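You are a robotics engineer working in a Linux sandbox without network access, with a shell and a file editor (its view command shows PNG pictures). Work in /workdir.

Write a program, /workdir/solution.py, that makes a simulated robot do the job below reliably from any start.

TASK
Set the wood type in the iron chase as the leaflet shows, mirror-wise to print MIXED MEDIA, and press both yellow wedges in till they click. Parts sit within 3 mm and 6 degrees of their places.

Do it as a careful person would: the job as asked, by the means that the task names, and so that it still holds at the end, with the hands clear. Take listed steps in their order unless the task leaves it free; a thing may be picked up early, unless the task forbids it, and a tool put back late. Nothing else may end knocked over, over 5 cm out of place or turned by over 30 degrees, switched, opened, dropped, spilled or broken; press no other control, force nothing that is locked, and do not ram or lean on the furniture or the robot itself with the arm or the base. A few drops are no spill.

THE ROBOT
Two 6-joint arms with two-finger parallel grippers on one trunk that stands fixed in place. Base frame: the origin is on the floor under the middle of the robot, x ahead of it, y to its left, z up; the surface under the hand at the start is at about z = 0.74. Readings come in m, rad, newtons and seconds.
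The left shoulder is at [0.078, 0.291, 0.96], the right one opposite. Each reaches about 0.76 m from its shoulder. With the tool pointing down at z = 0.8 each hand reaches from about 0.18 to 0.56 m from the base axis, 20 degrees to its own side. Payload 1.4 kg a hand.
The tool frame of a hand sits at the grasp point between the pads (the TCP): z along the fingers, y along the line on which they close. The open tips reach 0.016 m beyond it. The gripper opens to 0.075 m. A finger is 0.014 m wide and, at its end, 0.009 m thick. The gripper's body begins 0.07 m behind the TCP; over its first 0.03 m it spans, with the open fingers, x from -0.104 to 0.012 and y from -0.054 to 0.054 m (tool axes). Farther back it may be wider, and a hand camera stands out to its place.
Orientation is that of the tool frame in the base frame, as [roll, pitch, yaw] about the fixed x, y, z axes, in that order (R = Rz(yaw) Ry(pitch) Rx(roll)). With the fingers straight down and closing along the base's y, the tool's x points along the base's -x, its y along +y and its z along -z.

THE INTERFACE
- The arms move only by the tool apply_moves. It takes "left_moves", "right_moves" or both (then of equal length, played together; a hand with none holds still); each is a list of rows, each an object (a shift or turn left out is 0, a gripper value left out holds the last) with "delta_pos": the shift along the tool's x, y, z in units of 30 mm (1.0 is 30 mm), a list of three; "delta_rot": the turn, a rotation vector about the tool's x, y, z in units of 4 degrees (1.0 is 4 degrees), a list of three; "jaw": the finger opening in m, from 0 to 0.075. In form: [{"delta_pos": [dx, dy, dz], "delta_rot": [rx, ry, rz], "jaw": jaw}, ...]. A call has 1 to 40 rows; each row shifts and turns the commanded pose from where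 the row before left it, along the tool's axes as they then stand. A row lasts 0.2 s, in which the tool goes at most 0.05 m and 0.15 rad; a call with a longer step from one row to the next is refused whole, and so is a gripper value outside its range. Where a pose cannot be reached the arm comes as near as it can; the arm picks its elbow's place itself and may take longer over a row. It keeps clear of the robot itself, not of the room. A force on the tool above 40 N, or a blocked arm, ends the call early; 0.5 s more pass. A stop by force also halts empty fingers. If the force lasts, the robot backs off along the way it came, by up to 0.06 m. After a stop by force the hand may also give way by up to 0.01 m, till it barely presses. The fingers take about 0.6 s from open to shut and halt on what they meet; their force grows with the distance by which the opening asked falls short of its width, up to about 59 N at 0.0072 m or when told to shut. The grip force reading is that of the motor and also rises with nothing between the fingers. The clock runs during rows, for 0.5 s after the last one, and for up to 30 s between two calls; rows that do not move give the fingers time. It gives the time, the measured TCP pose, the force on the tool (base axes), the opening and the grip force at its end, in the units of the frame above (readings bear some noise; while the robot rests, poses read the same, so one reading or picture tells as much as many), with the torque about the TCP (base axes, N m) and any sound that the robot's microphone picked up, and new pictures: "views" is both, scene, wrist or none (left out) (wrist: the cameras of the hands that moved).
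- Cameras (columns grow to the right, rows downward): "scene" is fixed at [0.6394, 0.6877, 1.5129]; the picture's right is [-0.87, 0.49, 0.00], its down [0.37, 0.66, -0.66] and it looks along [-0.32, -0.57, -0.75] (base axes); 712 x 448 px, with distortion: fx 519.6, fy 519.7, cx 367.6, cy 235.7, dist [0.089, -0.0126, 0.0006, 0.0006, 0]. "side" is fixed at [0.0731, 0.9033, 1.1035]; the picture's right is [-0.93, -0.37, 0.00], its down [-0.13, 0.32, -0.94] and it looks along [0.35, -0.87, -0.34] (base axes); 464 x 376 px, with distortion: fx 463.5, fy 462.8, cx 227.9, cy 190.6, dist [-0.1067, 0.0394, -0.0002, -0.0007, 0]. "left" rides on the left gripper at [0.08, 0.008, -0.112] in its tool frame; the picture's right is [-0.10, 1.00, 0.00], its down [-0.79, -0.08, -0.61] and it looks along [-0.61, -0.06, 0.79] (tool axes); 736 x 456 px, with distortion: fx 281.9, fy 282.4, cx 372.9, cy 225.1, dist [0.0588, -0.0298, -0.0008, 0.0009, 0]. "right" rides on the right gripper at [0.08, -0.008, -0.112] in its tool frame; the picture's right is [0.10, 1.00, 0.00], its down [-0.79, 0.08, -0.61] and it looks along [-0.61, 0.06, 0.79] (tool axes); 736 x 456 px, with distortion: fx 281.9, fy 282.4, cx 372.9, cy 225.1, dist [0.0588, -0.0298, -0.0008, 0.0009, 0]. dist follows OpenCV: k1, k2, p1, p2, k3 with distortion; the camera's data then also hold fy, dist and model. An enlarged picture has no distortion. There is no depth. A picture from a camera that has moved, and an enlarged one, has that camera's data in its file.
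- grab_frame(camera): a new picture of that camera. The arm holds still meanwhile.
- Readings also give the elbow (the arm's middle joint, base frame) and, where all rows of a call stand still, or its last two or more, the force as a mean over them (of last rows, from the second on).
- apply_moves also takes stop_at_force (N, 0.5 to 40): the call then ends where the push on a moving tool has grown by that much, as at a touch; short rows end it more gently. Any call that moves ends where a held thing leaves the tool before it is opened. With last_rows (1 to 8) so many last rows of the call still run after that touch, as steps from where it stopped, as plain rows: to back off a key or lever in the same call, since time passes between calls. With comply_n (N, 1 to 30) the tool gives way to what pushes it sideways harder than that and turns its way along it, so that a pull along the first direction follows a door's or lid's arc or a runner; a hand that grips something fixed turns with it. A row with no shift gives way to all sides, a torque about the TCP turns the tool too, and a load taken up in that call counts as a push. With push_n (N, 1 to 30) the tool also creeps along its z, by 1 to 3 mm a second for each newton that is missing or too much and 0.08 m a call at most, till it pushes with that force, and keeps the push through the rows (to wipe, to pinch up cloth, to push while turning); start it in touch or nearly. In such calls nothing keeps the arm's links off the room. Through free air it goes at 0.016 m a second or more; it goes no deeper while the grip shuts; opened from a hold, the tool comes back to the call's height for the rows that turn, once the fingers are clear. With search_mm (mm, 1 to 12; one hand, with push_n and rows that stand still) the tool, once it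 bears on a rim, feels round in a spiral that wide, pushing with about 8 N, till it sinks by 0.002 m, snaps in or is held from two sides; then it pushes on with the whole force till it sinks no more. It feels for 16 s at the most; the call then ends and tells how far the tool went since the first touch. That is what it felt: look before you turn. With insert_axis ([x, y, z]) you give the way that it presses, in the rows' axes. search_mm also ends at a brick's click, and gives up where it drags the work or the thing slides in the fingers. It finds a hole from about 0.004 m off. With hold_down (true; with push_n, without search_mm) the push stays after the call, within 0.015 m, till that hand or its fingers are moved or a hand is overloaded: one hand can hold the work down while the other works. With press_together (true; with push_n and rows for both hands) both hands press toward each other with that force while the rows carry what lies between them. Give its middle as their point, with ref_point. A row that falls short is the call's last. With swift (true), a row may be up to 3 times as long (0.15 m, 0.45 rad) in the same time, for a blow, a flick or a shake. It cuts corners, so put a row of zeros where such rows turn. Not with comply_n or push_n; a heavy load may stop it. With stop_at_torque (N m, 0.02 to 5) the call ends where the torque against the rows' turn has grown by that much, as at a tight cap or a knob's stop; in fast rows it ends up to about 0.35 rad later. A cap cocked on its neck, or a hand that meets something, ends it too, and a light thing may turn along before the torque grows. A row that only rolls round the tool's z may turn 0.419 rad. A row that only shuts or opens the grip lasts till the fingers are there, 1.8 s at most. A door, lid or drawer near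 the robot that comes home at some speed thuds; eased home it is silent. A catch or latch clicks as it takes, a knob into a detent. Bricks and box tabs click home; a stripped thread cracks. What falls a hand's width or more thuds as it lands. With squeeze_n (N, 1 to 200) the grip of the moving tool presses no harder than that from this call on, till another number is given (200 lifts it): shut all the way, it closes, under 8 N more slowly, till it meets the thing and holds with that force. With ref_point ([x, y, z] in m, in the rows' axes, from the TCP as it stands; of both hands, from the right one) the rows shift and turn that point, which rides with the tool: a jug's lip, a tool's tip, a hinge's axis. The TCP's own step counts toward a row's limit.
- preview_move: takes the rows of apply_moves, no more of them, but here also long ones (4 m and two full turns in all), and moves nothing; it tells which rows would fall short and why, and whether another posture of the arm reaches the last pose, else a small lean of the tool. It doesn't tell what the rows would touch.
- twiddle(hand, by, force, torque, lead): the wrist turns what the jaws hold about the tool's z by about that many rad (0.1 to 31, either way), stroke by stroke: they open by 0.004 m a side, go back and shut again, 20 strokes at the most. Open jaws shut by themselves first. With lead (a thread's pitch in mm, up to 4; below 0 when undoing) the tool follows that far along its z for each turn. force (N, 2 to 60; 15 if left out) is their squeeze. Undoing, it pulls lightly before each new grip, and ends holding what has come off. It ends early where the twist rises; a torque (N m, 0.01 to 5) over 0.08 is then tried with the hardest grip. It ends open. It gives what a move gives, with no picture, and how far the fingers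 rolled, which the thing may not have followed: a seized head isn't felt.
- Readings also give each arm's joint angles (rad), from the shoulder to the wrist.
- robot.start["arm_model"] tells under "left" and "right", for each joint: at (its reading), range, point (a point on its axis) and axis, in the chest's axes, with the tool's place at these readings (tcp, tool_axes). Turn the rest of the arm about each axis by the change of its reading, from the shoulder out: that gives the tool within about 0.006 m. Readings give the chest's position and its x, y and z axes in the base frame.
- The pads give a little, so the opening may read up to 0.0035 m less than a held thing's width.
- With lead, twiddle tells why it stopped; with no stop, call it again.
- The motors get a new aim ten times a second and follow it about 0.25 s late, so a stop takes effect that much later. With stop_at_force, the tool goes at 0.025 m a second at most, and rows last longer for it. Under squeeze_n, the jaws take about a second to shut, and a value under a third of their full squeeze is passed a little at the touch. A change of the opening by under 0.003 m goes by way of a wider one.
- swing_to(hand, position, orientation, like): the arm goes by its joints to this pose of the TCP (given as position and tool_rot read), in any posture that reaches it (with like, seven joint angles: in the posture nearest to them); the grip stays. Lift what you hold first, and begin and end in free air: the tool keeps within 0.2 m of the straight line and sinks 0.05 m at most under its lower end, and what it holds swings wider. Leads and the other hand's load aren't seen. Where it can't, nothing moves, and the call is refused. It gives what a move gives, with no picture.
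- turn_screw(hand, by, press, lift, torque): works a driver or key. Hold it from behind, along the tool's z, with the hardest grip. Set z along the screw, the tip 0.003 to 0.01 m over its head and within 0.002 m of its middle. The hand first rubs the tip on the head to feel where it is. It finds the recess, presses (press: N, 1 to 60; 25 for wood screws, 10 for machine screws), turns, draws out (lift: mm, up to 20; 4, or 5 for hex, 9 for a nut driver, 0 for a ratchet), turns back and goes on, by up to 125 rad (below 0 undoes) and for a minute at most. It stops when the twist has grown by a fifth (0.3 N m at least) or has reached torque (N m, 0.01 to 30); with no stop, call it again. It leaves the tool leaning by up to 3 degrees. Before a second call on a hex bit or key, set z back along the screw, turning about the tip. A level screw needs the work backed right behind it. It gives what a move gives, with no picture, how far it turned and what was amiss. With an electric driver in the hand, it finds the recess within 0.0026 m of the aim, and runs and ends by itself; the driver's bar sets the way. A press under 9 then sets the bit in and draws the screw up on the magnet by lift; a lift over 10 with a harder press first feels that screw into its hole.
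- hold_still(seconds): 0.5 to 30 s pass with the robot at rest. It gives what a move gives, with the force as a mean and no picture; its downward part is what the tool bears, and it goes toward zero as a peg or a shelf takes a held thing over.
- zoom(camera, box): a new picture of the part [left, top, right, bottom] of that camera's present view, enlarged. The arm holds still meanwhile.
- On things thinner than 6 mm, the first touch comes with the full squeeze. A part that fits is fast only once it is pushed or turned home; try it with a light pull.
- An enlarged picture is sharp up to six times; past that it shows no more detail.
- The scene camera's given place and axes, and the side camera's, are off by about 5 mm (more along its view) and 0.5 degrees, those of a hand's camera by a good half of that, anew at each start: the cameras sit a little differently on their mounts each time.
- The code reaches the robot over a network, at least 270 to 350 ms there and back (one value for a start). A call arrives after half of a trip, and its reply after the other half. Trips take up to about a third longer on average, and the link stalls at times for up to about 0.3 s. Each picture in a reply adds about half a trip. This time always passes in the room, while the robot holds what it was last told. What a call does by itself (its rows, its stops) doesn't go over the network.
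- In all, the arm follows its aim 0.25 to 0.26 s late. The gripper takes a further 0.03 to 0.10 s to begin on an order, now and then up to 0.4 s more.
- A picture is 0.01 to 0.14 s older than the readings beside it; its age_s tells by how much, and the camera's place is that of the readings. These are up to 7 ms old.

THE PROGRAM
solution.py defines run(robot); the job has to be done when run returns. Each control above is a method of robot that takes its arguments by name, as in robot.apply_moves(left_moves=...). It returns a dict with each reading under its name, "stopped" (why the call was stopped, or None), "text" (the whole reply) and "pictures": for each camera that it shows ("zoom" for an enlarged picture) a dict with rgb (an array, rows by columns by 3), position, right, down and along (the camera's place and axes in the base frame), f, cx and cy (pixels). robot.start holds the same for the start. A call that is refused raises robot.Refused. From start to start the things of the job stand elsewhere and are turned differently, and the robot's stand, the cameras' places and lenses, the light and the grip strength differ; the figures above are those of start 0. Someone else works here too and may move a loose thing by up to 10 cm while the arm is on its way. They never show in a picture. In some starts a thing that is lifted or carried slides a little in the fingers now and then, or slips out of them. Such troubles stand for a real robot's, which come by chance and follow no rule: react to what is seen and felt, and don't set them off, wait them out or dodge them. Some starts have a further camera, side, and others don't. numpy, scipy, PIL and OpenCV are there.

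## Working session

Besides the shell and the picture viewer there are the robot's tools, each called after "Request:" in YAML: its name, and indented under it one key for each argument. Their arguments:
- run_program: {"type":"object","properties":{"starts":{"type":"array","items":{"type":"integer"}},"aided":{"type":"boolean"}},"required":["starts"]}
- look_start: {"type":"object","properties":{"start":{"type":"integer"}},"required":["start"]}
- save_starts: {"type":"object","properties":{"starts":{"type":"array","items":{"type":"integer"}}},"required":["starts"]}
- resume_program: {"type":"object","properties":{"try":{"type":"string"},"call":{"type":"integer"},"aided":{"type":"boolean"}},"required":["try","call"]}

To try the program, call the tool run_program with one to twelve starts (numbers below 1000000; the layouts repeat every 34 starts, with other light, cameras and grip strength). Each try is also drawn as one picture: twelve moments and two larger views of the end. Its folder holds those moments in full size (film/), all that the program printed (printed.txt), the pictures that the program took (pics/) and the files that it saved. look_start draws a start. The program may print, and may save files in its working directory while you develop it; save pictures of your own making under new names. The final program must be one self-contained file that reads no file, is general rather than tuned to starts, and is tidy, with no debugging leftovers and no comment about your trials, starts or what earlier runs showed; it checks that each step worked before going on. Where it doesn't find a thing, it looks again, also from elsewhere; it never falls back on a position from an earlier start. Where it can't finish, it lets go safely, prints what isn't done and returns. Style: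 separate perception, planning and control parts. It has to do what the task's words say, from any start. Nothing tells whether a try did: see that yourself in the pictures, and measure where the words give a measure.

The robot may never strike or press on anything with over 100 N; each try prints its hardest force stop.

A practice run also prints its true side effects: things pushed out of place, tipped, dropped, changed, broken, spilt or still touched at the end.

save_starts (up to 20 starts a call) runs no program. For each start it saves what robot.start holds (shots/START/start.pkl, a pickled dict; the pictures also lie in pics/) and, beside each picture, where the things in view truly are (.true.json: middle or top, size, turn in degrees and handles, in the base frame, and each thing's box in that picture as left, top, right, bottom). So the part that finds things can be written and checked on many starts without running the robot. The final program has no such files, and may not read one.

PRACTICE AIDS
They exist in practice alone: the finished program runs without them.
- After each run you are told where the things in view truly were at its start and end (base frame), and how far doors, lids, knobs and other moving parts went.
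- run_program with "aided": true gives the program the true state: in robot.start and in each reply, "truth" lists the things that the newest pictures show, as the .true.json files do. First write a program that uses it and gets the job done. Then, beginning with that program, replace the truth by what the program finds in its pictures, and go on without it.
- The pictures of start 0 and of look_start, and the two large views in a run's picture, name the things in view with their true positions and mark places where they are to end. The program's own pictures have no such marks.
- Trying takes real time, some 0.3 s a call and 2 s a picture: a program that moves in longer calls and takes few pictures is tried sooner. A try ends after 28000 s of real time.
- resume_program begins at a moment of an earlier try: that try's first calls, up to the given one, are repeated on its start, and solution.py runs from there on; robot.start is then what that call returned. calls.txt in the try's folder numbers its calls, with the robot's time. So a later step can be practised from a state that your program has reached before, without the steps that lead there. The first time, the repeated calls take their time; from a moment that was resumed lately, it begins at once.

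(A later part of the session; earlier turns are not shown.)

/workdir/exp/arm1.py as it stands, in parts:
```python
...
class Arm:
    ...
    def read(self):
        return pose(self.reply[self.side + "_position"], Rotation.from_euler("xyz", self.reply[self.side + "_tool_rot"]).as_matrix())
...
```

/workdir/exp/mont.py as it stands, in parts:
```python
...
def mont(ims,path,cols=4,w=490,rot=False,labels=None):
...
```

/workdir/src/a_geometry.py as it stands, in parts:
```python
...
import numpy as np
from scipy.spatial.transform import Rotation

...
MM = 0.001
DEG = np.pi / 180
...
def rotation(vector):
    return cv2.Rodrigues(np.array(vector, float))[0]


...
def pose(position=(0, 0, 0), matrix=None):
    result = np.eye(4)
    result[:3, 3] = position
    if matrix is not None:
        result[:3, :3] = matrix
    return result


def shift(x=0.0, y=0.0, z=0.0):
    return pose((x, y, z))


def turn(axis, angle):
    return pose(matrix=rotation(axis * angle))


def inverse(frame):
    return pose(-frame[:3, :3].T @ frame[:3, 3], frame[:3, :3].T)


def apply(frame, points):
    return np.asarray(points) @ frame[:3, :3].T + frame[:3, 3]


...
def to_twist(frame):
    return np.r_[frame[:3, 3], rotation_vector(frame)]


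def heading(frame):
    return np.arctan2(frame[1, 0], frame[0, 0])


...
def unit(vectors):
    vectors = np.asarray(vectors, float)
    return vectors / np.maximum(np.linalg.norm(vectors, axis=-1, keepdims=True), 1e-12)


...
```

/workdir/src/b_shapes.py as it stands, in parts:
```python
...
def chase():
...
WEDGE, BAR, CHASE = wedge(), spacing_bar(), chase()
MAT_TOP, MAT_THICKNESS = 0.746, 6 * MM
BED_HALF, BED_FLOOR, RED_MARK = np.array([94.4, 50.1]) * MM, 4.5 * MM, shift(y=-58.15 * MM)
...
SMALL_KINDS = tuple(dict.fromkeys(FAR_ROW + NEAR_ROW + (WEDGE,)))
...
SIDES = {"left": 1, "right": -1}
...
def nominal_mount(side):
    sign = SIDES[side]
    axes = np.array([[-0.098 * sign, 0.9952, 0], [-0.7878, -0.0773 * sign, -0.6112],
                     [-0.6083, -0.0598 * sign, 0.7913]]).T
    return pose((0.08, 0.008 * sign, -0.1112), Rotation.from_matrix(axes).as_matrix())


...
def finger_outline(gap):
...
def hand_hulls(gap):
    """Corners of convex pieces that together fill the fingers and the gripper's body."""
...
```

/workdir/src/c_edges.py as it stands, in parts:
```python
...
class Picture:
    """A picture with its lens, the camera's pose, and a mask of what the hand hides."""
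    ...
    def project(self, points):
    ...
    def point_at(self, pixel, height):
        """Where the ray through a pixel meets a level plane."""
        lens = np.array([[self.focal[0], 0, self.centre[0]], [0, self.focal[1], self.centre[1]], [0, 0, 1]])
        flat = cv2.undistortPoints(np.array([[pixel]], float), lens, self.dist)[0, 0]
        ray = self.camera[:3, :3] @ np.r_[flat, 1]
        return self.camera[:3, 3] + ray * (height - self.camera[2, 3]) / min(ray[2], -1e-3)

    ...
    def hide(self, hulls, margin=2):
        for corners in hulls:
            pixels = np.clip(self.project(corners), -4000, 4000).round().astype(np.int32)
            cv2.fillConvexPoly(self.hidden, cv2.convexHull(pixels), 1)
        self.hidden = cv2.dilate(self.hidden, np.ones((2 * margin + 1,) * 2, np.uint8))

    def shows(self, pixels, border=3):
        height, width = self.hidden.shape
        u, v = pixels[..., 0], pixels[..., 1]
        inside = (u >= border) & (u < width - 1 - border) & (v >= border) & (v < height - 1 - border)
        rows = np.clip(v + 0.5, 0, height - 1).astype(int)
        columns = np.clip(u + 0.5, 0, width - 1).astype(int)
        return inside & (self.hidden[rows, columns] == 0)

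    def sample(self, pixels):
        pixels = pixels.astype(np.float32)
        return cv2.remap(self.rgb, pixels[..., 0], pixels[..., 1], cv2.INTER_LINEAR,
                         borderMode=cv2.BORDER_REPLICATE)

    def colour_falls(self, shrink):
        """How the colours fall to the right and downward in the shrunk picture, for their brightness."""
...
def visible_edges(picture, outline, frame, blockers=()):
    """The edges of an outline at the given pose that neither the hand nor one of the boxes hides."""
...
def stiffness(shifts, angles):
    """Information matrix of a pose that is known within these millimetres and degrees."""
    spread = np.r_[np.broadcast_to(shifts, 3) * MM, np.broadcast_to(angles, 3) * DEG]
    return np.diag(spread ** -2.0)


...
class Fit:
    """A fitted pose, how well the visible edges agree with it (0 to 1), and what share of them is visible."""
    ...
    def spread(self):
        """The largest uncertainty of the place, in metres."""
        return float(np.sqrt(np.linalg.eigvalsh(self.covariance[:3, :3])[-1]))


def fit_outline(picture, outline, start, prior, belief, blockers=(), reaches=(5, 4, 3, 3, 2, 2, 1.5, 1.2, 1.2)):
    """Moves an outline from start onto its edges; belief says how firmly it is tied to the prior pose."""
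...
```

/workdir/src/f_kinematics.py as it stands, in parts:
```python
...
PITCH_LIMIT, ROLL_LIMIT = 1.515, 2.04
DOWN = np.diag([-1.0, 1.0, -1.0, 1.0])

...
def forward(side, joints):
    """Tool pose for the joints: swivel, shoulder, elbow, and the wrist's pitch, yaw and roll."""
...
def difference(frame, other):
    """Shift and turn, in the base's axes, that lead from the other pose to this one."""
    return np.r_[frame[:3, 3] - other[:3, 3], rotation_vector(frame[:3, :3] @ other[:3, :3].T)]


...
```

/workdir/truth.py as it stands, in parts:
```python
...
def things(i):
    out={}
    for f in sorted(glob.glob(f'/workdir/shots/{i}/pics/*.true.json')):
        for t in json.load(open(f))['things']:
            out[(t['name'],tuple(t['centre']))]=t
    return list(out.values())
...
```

Request:
run_program:
  starts: [0,3,7,8,9,14,16]

```text
start 0: the program ran to its end; ended at 35 s after 28 calls; force stops 0; side effects: none; picture: runs/011_start0/film.png
truly, at the start (base frame, m): iron chase middle [0.386, 0.06, 0.754], turned -84.0 degrees; letter m block middle [0.368, 0.458, 0.755], turned -37.0 degrees; letter i block middle [0.256, -0.009, 0.752], turned 72.0 degrees; letter x block middle [0.349, 0.359, 0.758], turned -149.0 degrees; letter e block middle [0.34, -0.17, 0.758], turned -106.0 degrees; letter d block middle [0.267, 0.359, 0.755], turned 93.0 degrees; red diamond block middle [0.326, -0.253, 0.758], turned 75.0 degrees; blue star block middle [0.4, -0.32, 0.758], turned 39.0 degrees; letter m block middle [0.276, 0.228, 0.757], turned -39.0 degrees; letter e block middle [0.533, -0.123, 0.758], turned -31.0 degrees; letter d block middle [0.554, 0.283, 0.758], turned -19.0 degrees; letter i block middle [0.468, -0.251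, 0.758], turned -148.0 degrees; letter a block middle [0.48, 0.419, 0.758], turned -44.0 degrees; spacing bar middle [0.54, -0.001, 0.752], turned -61.0 degrees; yellow wedge middle [0.557, 0.207, 0.756], turned 40.0 degrees; yellow wedge middle [0.516, -0.241, 0.756], turned 146.0 degrees
truly, at the end (base frame, m): iron chase middle [0.386, 0.06, 0.754], turned -84.0 degrees; letter m block middle [0.368, 0.458, 0.755], turned -37.0 degrees; letter i block middle [0.256, -0.009, 0.752], turned 72.0 degrees; letter x block middle [0.349, 0.359, 0.758], turned -149.0 degrees; letter e block middle [0.34, -0.17, 0.758], turned -106.0 degrees; letter d block middle [0.267, 0.359, 0.755], turned 93.0 degrees; red diamond block middle [0.326, -0.253, 0.758], turned 75.0 degrees; blue star block middle [0.4, -0.32, 0.758], turned 39.0 degrees; letter m block middle [0.276, 0.228, 0.757], turned -39.0 degrees; letter e block middle [0.533, -0.123, 0.758], turned -31.0 degrees; letter d block middle [0.554, 0.283, 0.758], turned -19.0 degrees; letter i block middle [0.468, -0.251, 0.758], turned -148.0 degrees; letter a block middle [0.48, 0.419, 0.758], turned -44.0 degrees; spacing bar middle [0.54, -0.001, 0.752], turned -61.0 degrees; yellow wedge middle [0.557, 0.207, 0.756], turned 40.0 degrees; yellow wedge middle [0.516, -0.241, 0.756], turned 146.0 degrees

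start 3: the program ran to its end; ended at 31 s after 28 calls; force stops 0; side effects: none; picture: runs/011_start3/film.png
truly, at the start (base frame, m): iron chase middle [0.291, -0.005, 0.754], turned 74.0 degrees; letter m block middle [0.332, 0.255, 0.758], turned 169.0 degrees; letter i block middle [0.42, 0.009, 0.758], turned 6.0 degrees; letter x block middle [0.516, 0.137, 0.758], turned -115.0 degrees; letter e block middle [0.301, -0.171, 0.758], turned 142.0 degrees; letter d block middle [0.394, 0.371, 0.758], turned 119.0 degrees; red diamond block middle [0.499, -0.132, 0.758], turned 49.0 degrees; blue star block middle [0.232, -0.315, 0.758], turned -48.0 degrees; letter m block middle [0.22, 0.253, 0.757], turned 108.0 degrees; letter e block middle [0.449, -0.298, 0.758], turned -145.0 degrees; letter d block middle [0.279, 0.327, 0.758], turned -42.0 degrees; letter i block middle [0.237, -0.241, 0.758], turned -95.0 degrees; letter a block middle [0.421, 0.124, 0.758], turned -98.0 degrees; spacing bar middle [0.468, 0.004, 0.752], turned -89.0 degrees; yellow wedge middle [0.508, 0.191, 0.756], turned 76.0 degrees; yellow wedge middle [0.336, -0.342, 0.756], turned 22.0 degrees
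truly, at the end (base frame, m): iron chase middle [0.291, -0.005, 0.754], turned 74.0 degrees; letter m block middle [0.332, 0.255, 0.758], turned 169.0 degrees; letter i block middle [0.42, 0.009, 0.758], turned 6.0 degrees; letter x block middle [0.516, 0.137, 0.758], turned -115.0 degrees; letter e block middle [0.301, -0.171, 0.758], turned 142.0 degrees; letter d block middle [0.394, 0.371, 0.758], turned 119.0 degrees; red diamond block middle [0.499, -0.132, 0.758], turned 49.0 degrees; blue star block middle [0.232, -0.315, 0.758], turned -48.0 degrees; letter m block middle [0.22, 0.253, 0.757], turned 108.0 degrees; letter e block middle [0.449, -0.298, 0.758], turned -145.0 degrees; letter d block middle [0.279, 0.327, 0.758], turned -42.0 degrees; letter i block middle [0.237, -0.241, 0.758], turned -95.0 degrees; letter a block middle [0.421, 0.124, 0.758], turned -98.0 degrees; spacing bar middle [0.468, 0.004, 0.752], turned -89.0 degrees; yellow wedge middle [0.508, 0.191, 0.756], turned 76.0 degrees; yellow wedge middle [0.336, -0.342, 0.756], turned 22.0 degrees

start 7: the program ran to its end; ended at 31 s after 28 calls; force stops 0; side effects: none; picture: runs/011_start7/film.png
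truly, at the start (base frame, m): iron chase middle [0.511, 0.105, 0.754], turned -2.0 degrees; letter m block middle [0.422, 0.483, 0.758], turned -110.0 degrees; letter i block middle [0.324, -0.005, 0.756], turned 118.0 degrees; letter x block middle [0.567, 0.396, 0.758], turned -96.0 degrees; letter e block middle [0.302, 0.059, 0.752], turned -17.0 degrees; letter d block middle [0.614, 0.264, 0.758], turned -115.0 degrees; red diamond block middle [0.59, -0.044, 0.758], turned -177.0 degrees; blue star block middle [0.48, 0.243, 0.758], turned 91.0 degrees; letter m block middle [0.336, 0.37, 0.758], turned -40.0 degrees; letter e block middle [0.514, -0.086, 0.758], turned -77.0 degrees; letter d block middle [0.312, 0.292, 0.755], turned -52.0 degrees; letter i block middle [0.356, -0.17, 0.758], turned -106.0 degrees; letter a block middle [0.501, 0.472, 0.758], turned 54.0 degrees; spacing bar middle [0.479, 0.316, 0.752], turned -175.0 degrees; yellow wedge middle [0.644, 0.207, 0.756], turned -3.0 degrees; yellow wedge middle [0.354, -0.076, 0.756], turned 117.0 degrees
truly, at the end (base frame, m): iron chase middle [0.511, 0.105, 0.754], turned -2.0 degrees; letter m block middle [0.422, 0.483, 0.758], turned -110.0 degrees; letter i block middle [0.324, -0.005, 0.756], turned 118.0 degrees; letter x block middle [0.567, 0.396, 0.758], turned -96.0 degrees; letter e block middle [0.302, 0.059, 0.752], turned -17.0 degrees; letter d block middle [0.614, 0.264, 0.758], turned -115.0 degrees; red diamond block middle [0.59, -0.044, 0.758], turned -177.0 degrees; blue star block middle [0.48, 0.243, 0.758], turned 91.0 degrees; letter m block middle [0.336, 0.37, 0.758], turned -40.0 degrees; letter e block middle [0.514, -0.086, 0.758], turned -77.0 degrees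; letter d block middle [0.312, 0.292, 0.755], turned -52.0 degrees; letter i block middle [0.356, -0.17, 0.758], turned -106.0 degrees; letter a block middle [0.501, 0.472, 0.758], turned 54.0 degrees; spacing bar middle [0.479, 0.316, 0.752], turned -175.0 degrees; yellow wedge middle [0.644, 0.207, 0.756], turned -3.0 degrees; yellow wedge middle [0.354, -0.076, 0.756], turned 117.0 degrees

start 8: the program ran to its end; ended at 33 s after 28 calls; force stops 0; side effects: none; picture: runs/011_start8/film.png
truly, at the start (base frame, m): iron chase middle [0.332, 0.1, 0.754], turned -90.0 degrees; letter m block middle [0.506, 0.358, 0.758], turned 47.0 degrees; letter i block middle [0.27, -0.061, 0.758], turned -125.0 degrees; letter x block middle [0.518, 0.071, 0.758], turned 94.0 degrees; letter e block middle [0.362, -0.283, 0.758], turned -67.0 degrees; letter d block middle [0.384, 0.441, 0.758], turned -129.0 degrees; red diamond block middle [0.216, -0.205, 0.755], turned 34.0 degrees; blue star block middle [0.426, -0.257, 0.758], turned 90.0 degrees; letter m block middle [0.45, 0.119, 0.758], turned -7.0 degrees; letter e block middle [0.218, -0.005, 0.755], turned -103.0 degrees; letter d block middle [0.409, 0.501, 0.756], turned 66.0 degrees; letter i block middle [0.471, -0.181, 0.758], turned 82.0 degrees; letter a block middle [0.202, 0.182, 0.752], turned -12.0 degrees; spacing bar middle [0.482, -0.052, 0.752], turned 93.0 degrees; yellow wedge middle [0.497, 0.238, 0.756], turned -135.0 degrees; yellow wedge middle [0.545, -0.143, 0.756], turned -146.0 degrees
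truly, at the end (base frame, m): iron chase middle [0.332, 0.1, 0.754], turned -90.0 degrees; letter m block middle [0.506, 0.358, 0.758], turned 47.0 degrees; letter i block middle [0.27, -0.061, 0.758], turned -125.0 degrees; letter x block middle [0.518, 0.071, 0.758], turned 94.0 degrees; letter e block middle [0.362, -0.283, 0.758], turned -67.0 degrees; letter d block middle [0.384, 0.441, 0.758], turned -129.0 degrees; red diamond block middle [0.216, -0.205, 0.755], turned 34.0 degrees; blue star block middle [0.426, -0.257, 0.758], turned 90.0 degrees; letter m block middle [0.45, 0.119, 0.758], turned -7.0 degrees; letter e block middle [0.218, -0.005, 0.755], turned -103.0 degrees; letter d block middle [0.409, 0.501, 0.756], turned 66.0 degrees; letter i block middle [0.471, -0.181, 0.758], turned 82.0 degrees; letter a block middle [0.202, 0.182, 0.752], turned -12.0 degrees; spacing bar middle [0.482, -0.052, 0.752], turned 93.0 degrees; yellow wedge middle [0.497, 0.238, 0.756], turned -135.0 degrees; yellow wedge middle [0.545, -0.143, 0.756], turned -146.0 degrees

start 9: the program ran to its end; ended at 35 s after 28 calls; force stops 0; side effects: none; picture: runs/011_start9/film.png
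truly, at the start (base frame, m): iron chase middle [0.332, -0.05, 0.754], turned -90.0 degrees; letter m block middle [0.212, 0.201, 0.755], turned 93.0 degrees; letter i block middle [0.393, -0.251, 0.758], turned 22.0 degrees; letter x block middle [0.35, 0.18, 0.758], turned -33.0 degrees; letter e block middle [0.222, -0.269, 0.756], turned 33.0 degrees; letter d block middle [0.299, 0.254, 0.758], turned 4.0 degrees; red diamond block middle [0.499, -0.356, 0.758], turned -27.0 degrees; blue star block middle [0.29, -0.453, 0.756], turned -43.0 degrees; letter m block middle [0.234, 0.101, 0.758], turned -178.0 degrees; letter e block middle [0.236, -0.349, 0.758], turned -52.0 degrees; letter d block middle [0.27, 0.171, 0.758], turned -105.0 degrees; letter i block middle [0.209, -0.188, 0.752], turned -67.0 degrees; letter a block middle [0.506, 0.12, 0.758], turned -122.0 degrees; spacing bar middle [0.467, -0.013, 0.752], turned -83.0 degrees; yellow wedge middle [0.504, 0.238, 0.756], turned -167.0 degrees; yellow wedge middle [0.487, -0.251, 0.756], turned 97.0 degrees
truly, at the end (base frame, m): iron chase middle [0.332, -0.05, 0.754], turned -90.0 degrees; letter m block middle [0.212, 0.201, 0.755], turned 93.0 degrees; letter i block middle [0.393, -0.251, 0.758], turned 22.0 degrees; letter x block middle [0.35, 0.18, 0.758], turned -33.0 degrees; letter e block middle [0.222, -0.269, 0.756], turned 33.0 degrees; letter d block middle [0.299, 0.254, 0.758], turned 4.0 degrees; red diamond block middle [0.499, -0.356, 0.758], turned -27.0 degrees; blue star block middle [0.29, -0.453, 0.756], turned -43.0 degrees; letter m block middle [0.234, 0.101, 0.758], turned -178.0 degrees; letter e block middle [0.236, -0.349, 0.758], turned -52.0 degrees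; letter d block middle [0.27, 0.171, 0.758], turned -105.0 degrees; letter i block middle [0.209, -0.188, 0.752], turned -67.0 degrees; letter a block middle [0.506, 0.12, 0.758], turned -122.0 degrees; spacing bar middle [0.467, -0.013, 0.752], turned -83.0 degrees; yellow wedge middle [0.504, 0.238, 0.756], turned -167.0 degrees; yellow wedge middle [0.487, -0.251, 0.756], turned 97.0 degrees

start 14: the program ran to its end; ended at 30 s after 28 calls; force stops 0; side effects: none; picture: runs/011_start14/film.png
truly, at the start (base frame, m): iron chase middle [0.354, 0.005, 0.754], turned -180.0 degrees; letter m block middle [0.517, 0.21, 0.758], turned 75.0 degrees; letter i block middle [0.55, -0.364, 0.758], turned 62.0 degrees; letter x block middle [0.332, 0.308, 0.758], turned -51.0 degrees; letter e block middle [0.57, -0.131, 0.758], turned 142.0 degrees; letter d block middle [0.382, 0.15, 0.758], turned 139.0 degrees; red diamond block middle [0.347, -0.23, 0.758], turned 166.0 degrees; blue star block middle [0.467, -0.208, 0.758], turned -90.0 degrees; letter m block middle [0.253, 0.25, 0.752], turned 93.0 degrees; letter e block middle [0.266, -0.162, 0.755], turned -83.0 degrees; letter d block middle [0.583, -0.07, 0.758], turned 18.0 degrees; letter i block middle [0.381, -0.173, 0.758], turned -149.0 degrees; letter a block middle [0.527, 0.286, 0.758], turned -133.0 degrees; spacing bar middle [0.527, 0.0, 0.752], turned -88.0 degrees; yellow wedge middle [0.43, 0.384, 0.756], turned -176.0 degrees; yellow wedge middle [0.455, -0.157, 0.756], turned -38.0 degrees
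truly, at the end (base frame, m): iron chase middle [0.354, 0.005, 0.754], turned -180.0 degrees; letter m block middle [0.517, 0.21, 0.758], turned 75.0 degrees; letter i block middle [0.55, -0.364, 0.758], turned 62.0 degrees; letter x block middle [0.332, 0.308, 0.758], turned -51.0 degrees; letter e block middle [0.57, -0.131, 0.758], turned 142.0 degrees; letter d block middle [0.382, 0.15, 0.758], turned 139.0 degrees; red diamond block middle [0.347, -0.23, 0.758], turned 166.0 degrees; blue star block middle [0.467, -0.208, 0.758], turned -90.0 degrees; letter m block middle [0.253, 0.25, 0.752], turned 93.0 degrees; letter e block middle [0.266, -0.162, 0.755], turned -83.0 degrees; letter d block middle [0.583, -0.07, 0.758], turned 18.0 degrees; letter i block middle [0.381, -0.173, 0.758], turned -149.0 degrees; letter a block middle [0.527, 0.286, 0.758], turned -133.0 degrees; spacing bar middle [0.527, 0.0, 0.752], turned -88.0 degrees; yellow wedge middle [0.43, 0.384, 0.756], turned -176.0 degrees; yellow wedge middle [0.455, -0.157, 0.756], turned -38.0 degrees

start 16: the program ran to its end; ended at 33 s after 28 calls; force stops 0; side effects: none; picture: runs/011_start16/film.png
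truly, at the start (base frame, m): iron chase middle [0.432, 0.0, 0.754], turned -90.0 degrees; letter m block middle [0.329, 0.106, 0.757], turned 83.0 degrees; letter i block middle [0.586, -0.278, 0.758], turned -165.0 degrees; letter x block middle [0.375, 0.35, 0.758], turned -81.0 degrees; letter e block middle [0.582, -0.17, 0.758], turned 138.0 degrees; letter d block middle [0.574, 0.294, 0.758], turned -179.0 degrees; red diamond block middle [0.325, -0.103, 0.756], turned -80.0 degrees; blue star block middle [0.559, -0.378, 0.758], turned -32.0 degrees; letter m block middle [0.57, 0.229, 0.758], turned -146.0 degrees; letter e block middle [0.635, 0.064, 0.758], turned 176.0 degrees; letter d block middle [0.39, 0.149, 0.758], turned -81.0 degrees; letter i block middle [0.383, -0.378, 0.758], turned 115.0 degrees; letter a block middle [0.375, 0.256, 0.758], turned -108.0 degrees; spacing bar middle [0.561, -0.033, 0.752], turned 97.0 degrees; yellow wedge middle [0.481, 0.213, 0.756], turned 30.0 degrees; yellow wedge middle [0.303, -0.188, 0.748], turned -53.0 degrees
truly, at the end (base frame, m): iron chase middle [0.432, 0.0, 0.754], turned -90.0 degrees; letter m block middle [0.329, 0.106, 0.757], turned 83.0 degrees; letter i block middle [0.586, -0.278, 0.758], turned -165.0 degrees; letter x block middle [0.375, 0.35, 0.758], turned -81.0 degrees; letter e block middle [0.582, -0.17, 0.758], turned 138.0 degrees; letter d block middle [0.574, 0.294, 0.758], turned -179.0 degrees; red diamond block middle [0.325, -0.103, 0.756], turned -80.0 degrees; blue star block middle [0.559, -0.378, 0.758], turned -32.0 degrees; letter m block middle [0.57, 0.229, 0.758], turned -146.0 degrees; letter e block middle [0.635, 0.064, 0.758], turned 176.0 degrees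; letter d block middle [0.39, 0.149, 0.758], turned -81.0 degrees; letter i block middle [0.383, -0.378, 0.758], turned 115.0 degrees; letter a block middle [0.375, 0.256, 0.758], turned -108.0 degrees; spacing bar middle [0.561, -0.033, 0.752], turned 97.0 degrees; yellow wedge middle [0.481, 0.213, 0.756], turned 30.0 degrees; yellow wedge middle [0.303, -0.188, 0.748], turned -53.0 degrees
```

```bash
cd /workdir; cat > src/d_search.py <<'E'


# ======================================================================================
# Perception: searching a picture
# ======================================================================================

CELL = 2.5 * MM
MAP_CORNER, MAP_SHAPE = np.array([0.10, -0.72]), (304, 576)
MAP_POINTS = MAP_CORNER + CELL * np.moveaxis(np.indices(MAP_SHAPE), 0, -1)
CLOSE_FIT, WIDE_FIT = (3, 2, 2, 1.5, 1.2, 1.2), (7, 5, 4, 3, 3, 2, 2, 1.5, 1.2, 1.2)


def overhead(picture, height):
    """The colours of a level plane on the map's grid, and the cells that the picture shows."""
    points = np.dstack([MAP_POINTS, np.full(MAP_SHAPE, height)])
    pixels = picture.project(points)
    steep = unit(picture.camera[:3, 3] - points)[..., 2] > 0.35
    return picture.sample(pixels), picture.shows(pixels) & steep


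def peaks(response, spacing, least):
    """Cells where the response is highest within the spacing, the strongest first."""
    size = int(spacing / CELL) * 2 + 1
    cells = np.argwhere((response >= cv2.dilate(response, np.ones((size, size)))) & (response > least))
    return sorted(map(tuple, cells), key=lambda cell: -response[cell])


def lumps(picture, region):
    """Points of the region where edges of several directions crowd together, as on a small part."""
    colours, seen = overhead(picture, MAT_TOP + 18 * MM)
    colours = np.log(colours + 30)
    inner = cv2.erode(seen.astype(np.float32), np.ones((3, 3)))
    dx, dy = (np.tanh(3 * cv2.Sobel(colours, -1, *order, ksize=1)) for order in ((0, 1), (1, 0)))
    xx, xy, yy = (cv2.GaussianBlur((a * b).mean(-1) * inner, (0, 0), 12 * MM / CELL)
                  for a, b in ((dx, dx), (dx, dy), (dy, dy)))
    weakest = ((xx + yy) / 2 - np.hypot((xx - yy) / 2, xy)) * region
    return [MAP_POINTS[cell] for cell in peaks(weakest.astype(np.float32), 14 * MM, 0.025)]


def strips(picture, region, length, width, height):
    """Poses of the three most marked reddish strips of this size in the region."""
    colours, seen = overhead(picture, MAT_TOP + height)
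    redness = ((colours[..., 0] - colours[..., 1]) / (colours.sum(-1) + 30) * seen).astype(np.float32)
    side, across = max(MAP_SHAPE), round((width + 8 * MM) / CELL)
    best, best_angle = np.zeros(MAP_SHAPE, np.float32), np.zeros(MAP_SHAPE)
    for angle in range(0, 180, 5):
        spin = cv2.getRotationMatrix2D((MAP_SHAPE[1] / 2, MAP_SHAPE[0] / 2), angle, 1)
        spin[1, 2] += (side - MAP_SHAPE[0]) / 2
        turned = cv2.blur(cv2.warpAffine(redness, spin, (side, side)), (3, int(width / CELL) - 1))
        ridge = turned - np.maximum(np.roll(turned, across, 0), np.roll(turned, -across, 0))
        ridge = cv2.blur(np.sqrt(np.maximum(ridge - 0.02, 0)), (int(length / CELL), 1))
        ridge = cv2.warpAffine(ridge, spin, MAP_SHAPE[::-1], flags=cv2.WARP_INVERSE_MAP | cv2.INTER_LINEAR)
        best_angle[ridge > best] = 90 - angle
        best = np.maximum(best, ridge)
    return [shift(*MAP_POINTS[cell], MAT_TOP) @ turn(Z, best_angle[cell] * DEG)
            for cell in peaks((best * region).astype(np.float32), 0.04, 0.15)[:3]]


def slide(picture, outline, frame, radius, blockers=()):
    """The level shift of an outline, within about the radius, that suits the picture best, and how well."""
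    edges = visible_edges(picture, outline, frame, blockers)
    if edges.share < 0.25:
        return 0.0, frame
    detail = picture.detail(frame[:3, 3])
    shrink = max(1, round(1.2 * detail))
    falls, reach = picture.colour_falls(shrink), int(radius / MM * detail / shrink) + 1
    some = slice(None, None, max(1, len(edges.trust) // 60))
    columns, rows = np.round(edges.pixel[some] / shrink).astype(int).T[:, :, None] + np.arange(-reach, reach + 1)
    windows = falls[np.clip(rows, 0, falls.shape[0] - 1)[:, :, None], np.clip(columns, 0, falls.shape[1] - 1)[:, None]]
    plain = ~edges.colour[some].any(1)
    colour = np.where(plain[:, None], 0.2, edges.colour[some])
    weights = (edges.across[some, :, None] * colour[:, None]).reshape(-1, 6, 1).astype(np.float32)
    strength = (windows.reshape(len(weights), -1, 6) @ weights)[..., 0]
    strength[plain] = np.abs(strength[plain])
    total = edges.trust[some] @ (strength / (np.abs(strength) + 0.12)) / edges.trust[some].sum()
    offset = (np.array(divmod(total.argmax(), 2 * reach + 1))[::-1] - reach) * shrink
    middle = apply(frame, edges.point.mean(0))
    moved = picture.point_at(picture.project(middle) + offset, middle[2]) - middle
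    return float(total.max()), pose(moved) @ frame


def best_fit(picture, guesses, radius, belief, blockers=(), keep=3):
    """The best of several (kind, pose) guesses: all are slid into place, the most promising are fitted."""
    slid = sorted(((*slide(picture, kind.outline, frame, radius, blockers), kind) for kind, frame in guesses),
                  key=lambda entry: -entry[0])
    fits = [(kind, fit_outline(picture, kind.outline, frame, frame, belief, blockers, WIDE_FIT))
            for _, frame, kind in slid[:keep]]
    return max(fits, key=lambda entry: entry[1].score, default=(None, Fit(np.eye(4))))


def refit(picture, kind, frame, radius, belief, blockers=(), swing=0.0):
    """Finds a thing again near where it was, turned by up to the swing."""
    turns = np.arange(-(swing // (5 * DEG)), swing // (5 * DEG) + 1) * 5 * DEG
    guesses = [(kind, pose(frame[:3, 3], rotation(Z * angle) @ frame[:3, :3])) for angle in turns]
    return best_fit(picture, guesses, radius, belief, blockers, keep=2)[1]


def try_leaning(picture, kind, fit, blockers=()):
    """Fits a part once more from several leans, since it may rest on an edge."""
    top = shift(z=kind.size[2])
    for axis in (X, -X, Y, -Y):
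        start = pose(apply(fit.frame, top[:3, 3]), rotation(axis * 12 * DEG) @ fit.frame[:3, :3]) @ inverse(top)
        other = fit_outline(picture, kind.outline, start, start, stiffness(6, 8), blockers, WIDE_FIT)
        fit = other if other.score > fit.score else fit
    return fit


def identify(picture, point, kinds, blockers=()):
    """Which of the kinds stands near the point, and how."""
    guesses = [(kind, shift(*point, MAT_TOP - MM) @ turn(Z, angle))
               for kind in kinds for angle in np.arange(0, kind.period - 0.01, 15 * DEG)]
    kind, fit = best_fit(picture, guesses, 14 * MM, stiffness(6, 6), blockers, keep=4)
    return kind, try_leaning(picture, kind, fit, blockers) if 0.45 < fit.score < 0.8 else fit


def find_chase(picture, region):
    marks = strips(picture, region, 0.06, 0.011, 0.017)
    guesses = [(CHASE, mark @ turn(Z, angle * DEG) @ inverse(RED_MARK))
               for mark in marks for angle in (-4, 0, 4, 176, 180, 184)]
    return best_fit(picture, guesses, 14 * MM, stiffness(20, 4))[1]


def find_bar(picture, region, blockers=()):
    guesses = [(BAR, strip @ shift(along) @ turn(Z, angle * DEG))
               for strip in strips(picture, region, 0.186, 0.018, 0.010)
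               for along in (-0.025, 0, 0.025) for angle in (-2, 0, 2)]
    return best_fit(picture, guesses, 14 * MM, stiffness(6, (5, 3, 5)), blockers)[1]


def find_mount(data, side, gap):
    """Where the camera sits on the hand, from the fingers' edges in its picture."""
    picture = Picture(data)
    picture.camera = nominal_mount(side)
    fit = fit_outline(picture, finger_outline(gap), np.eye(4), np.eye(4), stiffness(2.7, 0.3), reaches=WIDE_FIT)
    return Fit(inverse(fit.frame) @ picture.camera, fit.score)
E
cat > exp/t0.py <<'E'
import glob,pickle,sys,time
sys.path.insert(0,'/workdir');from truth import things,start
for m in sorted(glob.glob('/workdir/src/*.py')): exec(open(m).read())
exec(open('/workdir/exp/mont.py').read())
np.set_printoptions(precision=1,suppress=True,linewidth=200)
U=np.r_[[1e3]*3,[1/DEG]*3]
def kind_of(name):
    for k in SMALL_KINDS+(BAR,CHASE):
        if k.name.lower() in name: return k
def true_frame(t):
    k=kind_of(t['name']);h=k.size[2]+(.002 if 'block' in t['name'] else 0)
    return shift(*t['centre'])@turn(Z,t['yaw']*DEG)@shift(z=-h/2)
def true_things(st): return [(kind_of(t['name']),true_frame(t),t) for t in things(st) if kind_of(t['name'])]
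def draw(pic,items,s=1,im=None):
    if im is None: im=cv2.resize(np.clip(255*(pic.rgb/255)**.8,0,255).astype(np.uint8),None,fx=s,fy=s,interpolation=cv2.INTER_CUBIC)
    for o,f,*c in items:
        for p in visible_edges(pic,o,f).pixel: cv2.circle(im,tuple((((p+.5)*s-.5)*16).astype(int).tolist()),12,c[0] if c else (0,255,0),-1,cv2.LINE_AA,4)
    return im
def mkpic(data,side,joints,gap,mount,offsets):
    p=Picture(data);T=forward(side,joints+offsets);p.camera=T@mount;p.hide([apply(T,h) for h in hand_hulls(gap)]);return p
E
cat > /tmp/a.py <<'E'
exec(open('/workdir/exp/t0.py').read())
ALL=np.ones(MAP_SHAPE,bool);ims=[];out={}
for st in (0,3,7,8,9,14,16):
    R=pickle.load(open(f'runs/011_start{st}/rec.pkl','rb'));s=R['start'];t=time.time()
    M={side:find_mount(s['pictures'][side],side,s[side+'_finger_gap']) for side in SIDES}
    C=[f for k,f,_ in true_things(st) if k is CHASE][0];out[st]=[]
    for v in R['views']:
        m=find_mount(v['pics'][0],v['side'],v['gap']);dm=to_twist(inverse(m.frame)@M[v['side']].frame)*U
        p=mkpic(v['pics'][0],v['side'],v['joints'],v['gap'],M[v['side']].frame,0)
        f=find_chase(p,ALL);out[st].append((v['side'],v['joints'],M[v['side']].frame,inverse(p.camera)@f.frame,f))
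        print(st,v['side'][0],'mount %.2f'%m.score,dm[:3],'creep %.1f'%(np.abs(v['creep'][:3]).max()*1e3),'chase %.2f %.2f sp %.1f'%(f.score,f.share,f.spread()*1e3),difference(f.frame,C)*U)
        if st==8: im=draw(p,[(CHASE.outline,f.frame)]);im[p.hidden>0,2]=120;ims.append(im)
    print(time.time()-t)
mont(ims,'pics/a.png',3,600);pickle.dump({k:[x[:4]+(x[4].score,x[4].share,x[4].covariance) for x in v] for k,v in out.items()},open('/tmp/ch.pkl','wb'))
E
python3 /tmp/a.py
```

```text
0 l mount 0.99 [-0.  0.  0.] creep 0.4 chase 0.90 1.00 sp 1.7 [ -2.3  10.5 -12.7   2.2  -1.7  -1.4]
0 l mount 0.95 [-0.1 -0.   0.1] creep 0.7 chase 0.92 0.91 sp 1.1 [  5.5 -12.5   1.5  -0.7  -2.1  -1.8]
0 l mount 0.99 [-0.  0. -0.] creep 0.3 chase 0.92 0.96 sp 0.6 [ 1.6  5.2 -9.5  1.4 -2.4 -1.6]
0 r mount 0.99 [ 0.  -0.1  0. ] creep 0.2 chase 0.36 1.00 sp 9.2 [  51.1  -89.8    2.     6.    -0.5 -158.7]
0 r mount 0.96 [-0.  -0.   0.1] creep 0.3 chase 0.91 0.92 sp 1.2 [-6.1 -5.3 -8.4 -1.2  1.   1.8]
0 r mount 0.99 [0. 0. 0.] creep 1.0 chase 0.38 0.91 sp 11.0 [  66.1  -97.4    6.2    3.4    3.9 -153.7]
6.7022504806518555
3 l mount 0.99 [-0. -0.  0.] creep 0.1 chase 0.90 0.71 sp 3.3 [  1.8   6.3 -14.2   1.5   1.3   0.9]
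3 l mount 0.96 [-0.1  0.  -0. ] creep 1.4 chase 0.89 1.00 sp 1.3 [ 2.7  1.  -2.7  0.7 -0.6  1.2]
3 l mount 0.96 [-0.  0. -0.] creep 0.5 chase 0.94 0.40 sp 6.4 [ 5.4  5.3 -6.5  2.6 -0.9  1.8]
3 r mount 0.90 [ 0.   0.1 -0.1] creep 0.3 chase 0.89 0.56 sp 11.0 [-10.6  12.9  17.8   1.9   4.6  -1.2]
3 r mount 0.96 [ 0.1 -0.   0. ] creep 0.9 chase 0.91 0.96 sp 1.2 [-12.9 -17.8  -3.5  -2.1   3.9  -0.8]
3 r mount 0.99 [-0.  0. -0.] creep 1.3 chase 0.44 0.54 sp 7.0 [101.7  55.1  13.5  -1.5  -1.1  15.2]
6.126738786697388
7 l mount 0.96 [ 0. -0. -0.] creep 0.5 chase 0.90 0.72 sp 5.8 [13.6 -5.1  3.6 -3.5  2.7  4.6]
7 l mount 0.98 [ 0.  0. -0.] creep 0.9 chase 0.69 0.85 sp 3.0 [-20.4  26.7  -4.    4.2  -4.    6.4]
7 l mount 0.96 [-0.  0.  0.] creep 1.6 chase 0.93 0.76 sp 2.8 [ 2.2 -1.4 -3.3 -2.7  4.   4.6]
7 r mount 0.98 [ 0.   0.  -0.1] creep 0.3 chase 0.91 0.84 sp 4.9 [12.3  3.5 12.3  0.6 -2.8  0.5]
7 r mount 0.96 [ 0. -0. -0.] creep 1.3 chase 0.93 0.48 sp 2.5 [-3.2 21.5 12.   4.  -0.2  1.1]
7 r mount 0.99 [ 0.1  0.1 -0. ] creep 1.2 chase 0.93 0.77 sp 5.5 [ 7.8  6.5 13.3  1.8 -2.3  0.5]
6.466686964035034
8 l mount 0.96 [0.1 0.  0.1] creep 0.3 chase 0.91 0.98 sp 1.3 [-20.  -11.6  -4.6  -0.7   3.9  -1. ]
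8 l mount 0.98 [ 0.1 -0.   0.1] creep 0.0 chase 0.94 1.00 sp 0.5 [-7.1 17.2 -4.2  2.5  2.9 -1. ]
8 l mount 0.97 [ 0.2 -0.   0.1] creep 0.7 chase 0.43 0.74 sp 9.6 [  63.5 -120.7   15.3    2.     0.7 -177.8]
8 r mount 0.95 [0.  0.1 0. ] creep 0.2 chase 0.32 0.99 sp 12.1 [  76.3 -197.8   11.8   10.8   -2.5 -176.5]
8 r mount 0.93 [0. 0. 0.] creep 1.3 chase 0.88 0.95 sp 1.3 [ 2.8 13.2  4.9  1.1 -1.6  0.2]
8 r mount 0.96 [0.1 0.1 0. ] creep 1.1 chase 0.37 0.93 sp 9.8 [  79.5 -183.3   26.9    6.5   -1.4 -176.9]
6.757989883422852
9 l mount 0.98 [-0.1  0.  -0. ] creep 0.1 chase 0.90 0.77 sp 2.1 [ 15.9  13.3 -14.9   2.   -3.7  -0. ]
9 l mount 0.97 [-0.1  0.   0. ] creep 0.7 chase 0.92 0.94 sp 1.1 [  9.1 -26.5  11.2  -2.9  -3.5   0.1]
9 l mount 0.99 [-0.  0. -0.] creep 0.7 chase 0.47 0.49 sp 18.2 [ 313.  -284.1    4.4   -4.     4.3 -140.4]
9 r mount 0.99 [ 0.   0.  -0.1] creep 0.2 chase 0.88 0.89 sp 1.7 [12.2  2.2 -3.   0.3  1.7 -2.8]
9 r mount 0.95 [ 0.  0. -0.] creep 1.3 chase 0.86 0.98 sp 0.9 [-2.2 -3.8 -3.7 -0.2  1.8 -2.8]
9 r mount 0.96 [-0.1  0.1 -0. ] creep 0.8 chase 0.41 0.79 sp 12.3 [  72.3   26.6   19.1    5.4    1.  -175.7]
6.518672227859497
14 l mount 0.99 [ 0. -0.  0.] creep 0.3 chase 0.90 0.89 sp 3.4 [-0.5 -7.   3.3 -1.1 -0.4 -0.7]
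14 l mount 0.96 [-0.  0. -0.] creep 1.0 chase 0.87 0.90 sp 1.4 [ -8.1 -11.2  -0.3  -1.5   1.3  -0.9]
14 l mount 0.98 [-0.1 -0.  -0.1] creep 0.5 chase 0.94 0.60 sp 2.1 [-2.3 -5.3  4.3 -1.6 -0.1 -0.8]
14 r mount 0.95 [ 0. -0.  0.] creep 0.2 chase 0.93 0.83 sp 3.1 [22.6  4.6  5.5  1.5  0.6 -3. ]
14 r mount 0.93 [-0.1  0.  -0. ] creep 1.2 chase 0.93 0.91 sp 1.5 [-2.8  1.7 -3.3  1.   1.6 -3.1]
14 r mount 0.95 [-0.1 -0.1 -0.1] creep 1.0 chase 0.42 0.86 sp 9.0 [111.6  21.8  27.1  -0.4  -1.4 -93.5]
6.2517125606536865
16 l mount 0.99 [-0.1 -0.   0. ] creep 0.4 chase 0.89 1.00 sp 2.3 [13.3  1.6  3.8 -0.3 -2.   0.7]
16 l mount 0.97 [-0.1  0.1 -0. ] creep 0.5 chase 0.90 0.79 sp 2.4 [ -0.6 -17.6   5.   -2.7  -0.1   0.4]
16 l mount 1.00 [-0.1  0.  -0.1] creep 0.2 chase 0.90 0.88 sp 1.1 [ 9.7 -3.8  5.  -1.2 -2.   0.7]
16 r mount 0.94 [0.  0.1 0. ] creep 0.2 chase 0.90 0.88 sp 2.5 [-25.6   7.5 -12.7  -0.3   3.5   1.5]
16 r mount 0.97 [-0.1  0.   0. ] creep 0.9 chase 0.90 0.87 sp 2.1 [-9.3 -8.5 -9.4 -1.7  2.6  1.7]
16 r mount 0.97 [-0.1 -0.   0. ] creep 1.2 chase 0.71 0.32 sp 8.4 [-134.   -11.2   -1.5    0.6   -3.8 -178.3]
5.879304647445679
```

View /workdir/pics/a.png

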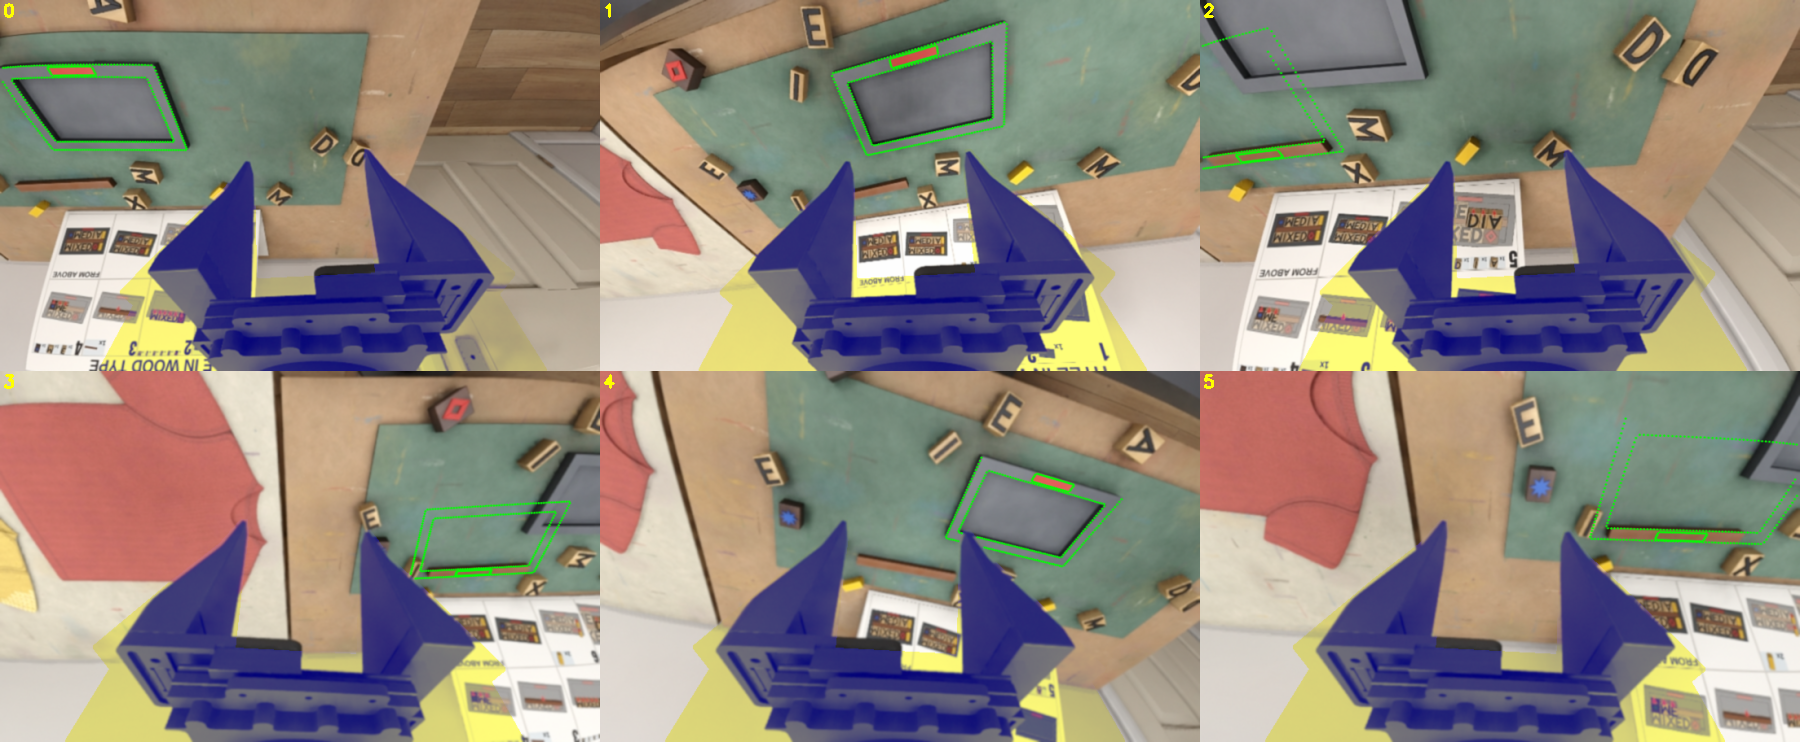

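```bash
cd /workdir; cat > src/g_calibration.py <<'E'


# ======================================================================================
# Perception: what the joints' readings are off by
# ======================================================================================

@dataclass
class Sighting:
    """The chase as a hand's camera saw it: the joints' readings, and the chase in the tool's frame."""
    side: str
    joints: np.ndarray
    chase: np.ndarray
    covariance: np.ndarray


def calibrate(sightings):
    """Offsets of each arm's joints, and the chase's pose, with which all sightings agree on a level chase."""
    first = forward(sightings[0].side, sightings[0].joints) @ sightings[0].chase
    slack = np.linalg.inv(stiffness(2.0, 0.3))
    scales = [np.linalg.inv(np.linalg.cholesky(0.1 * seen.covariance + slack)) for seen in sightings]

    def unpack(values):
        return dict(zip(SIDES, values[:12].reshape(2, 6))), shift(*values[12:15]) @ turn(Z, values[15])

    def errors(values):
        offsets, frame = unpack(values)
        misses = [scale @ to_twist(inverse(forward(seen.side, seen.joints + offsets[seen.side]) @ seen.chase) @ frame)
                  for seen, scale in zip(sightings, scales)]
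        return np.concatenate(misses + [values[:12] / np.tile(JOINT_DOUBT, 2), [(values[14] - MAT_TOP) / (1.5 * MM)]])

    return unpack(least_squares(errors, np.r_[np.zeros(12), first[:3, 3], heading(first)],
                                loss="soft_l1", f_scale=2.5, x_scale=0.01).x)
E
sed -i 's/^from scipy.spatial.transform import Rotation/from scipy.optimize import least_squares\nfrom scipy.spatial.transform import Rotation/' src/a_geometry.py
sed -i 's/^DOWN = np.diag/JOINT_DOUBT = np.array([1.0, 1.5, 1.5, 2.0, 2.0, 2.0]) * DEG\nDOWN = np.diag/' src/f_kinematics.py
cat > /tmp/a.py <<'E'
exec(open('/workdir/exp/t0.py').read())
D=pickle.load(open('/tmp/ch.pkl','rb'));cal={}
for st,V in D.items():
    S=[Sighting(s,q,M@c,cov) for s,q,M,c,sc,sh,cov in V if sc>.8 and sh>.5]
    t=time.time();off,F=calibrate(S);C=[f for k,f,_ in true_things(st) if k is CHASE][0];cal[st]=(off,F)
    E=np.array([difference(forward(s.side,s.joints+off[s.side])@s.chase,F)*U for s in S])
    print(st,len(S),off['left']/DEG,off['right']/DEG,'chase err',difference(F,C)*U,'res',np.abs(E).max(0),'%.1fs'%(time.time()-t))
pickle.dump(cal,open('/tmp/cal.pkl','wb'))
E
python3 /tmp/a.py
```

```text
0 4 [ 1.9 -0.2  0.   2.6 -1.2  1. ] [ 0.8 -1.   0.2 -0.6  0.5 -1.1] chase err [-5.2  5.6 -0.2  0.   0.   1.4] res [2.2 1.4 1.6 0.3 0.5 0.2] 0.4s
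3 4 [ 2.   0.  -0.6  0.6 -1.4 -1.5] [ 1.4 -1.1  0.6 -4.1 -0.4  1.1] chase err [5.8 4.1 0.3 0.  0.  1.5] res [1.9 1.9 2.9 0.5 0.7 0.2] 0.4s
7 4 [-2.2 -0.9 -0.3 -2.7  2.3 -3.6] [-0.5  0.6 -0.9  2.5 -1.5 -1.3] chase err [ 7.5 -8.7 -0.2  0.   0.  -1.2] res [1.2 0.9 1.  0.3 0.2 0.1] 0.5s
8 3 [-0.8 -0.4 -1.  -2.3 -0.7  0.3] [-2.5  0.4 -0.1  1.5 -0.1  0.6] chase err [ 8.8 -7.9 -0.1  0.   0.  -1.6] res [1.6 1.  1.6 0.3 0.3 0.1] 0.3s
9 4 [ 2.4  0.2  0.4  4.  -0.2 -0.4] [ 1.5 -0.9 -0.  -0.5 -0.   3.2] chase err [-6.6  7.  -0.2  0.   0.   2. ] res [1.8 2.5 3.3 0.6 0.6 0.1] 0.4s
14 5 [ 0.1 -0.5 -0.1  0.8  1.4  0.9] [ 0.7 -0.6 -0.3  0.  -1.4  2.7] chase err [-1.1  1.3 -0.3  0.   0.   0.3] res [1.8 1.3 3.2 0.4 0.5 0.2] 0.6s
16 5 [ 1.3 -0.4  0.2  2.2  1.3 -0.2] [ 0.5 -1.  -0.  -1.7  1.2 -0.6] chase err [-2.3 10.7 -0.   0.   0.   1.6] res [1.4 2.7 3.3 0.9 1.  0.2] 0.4s
```

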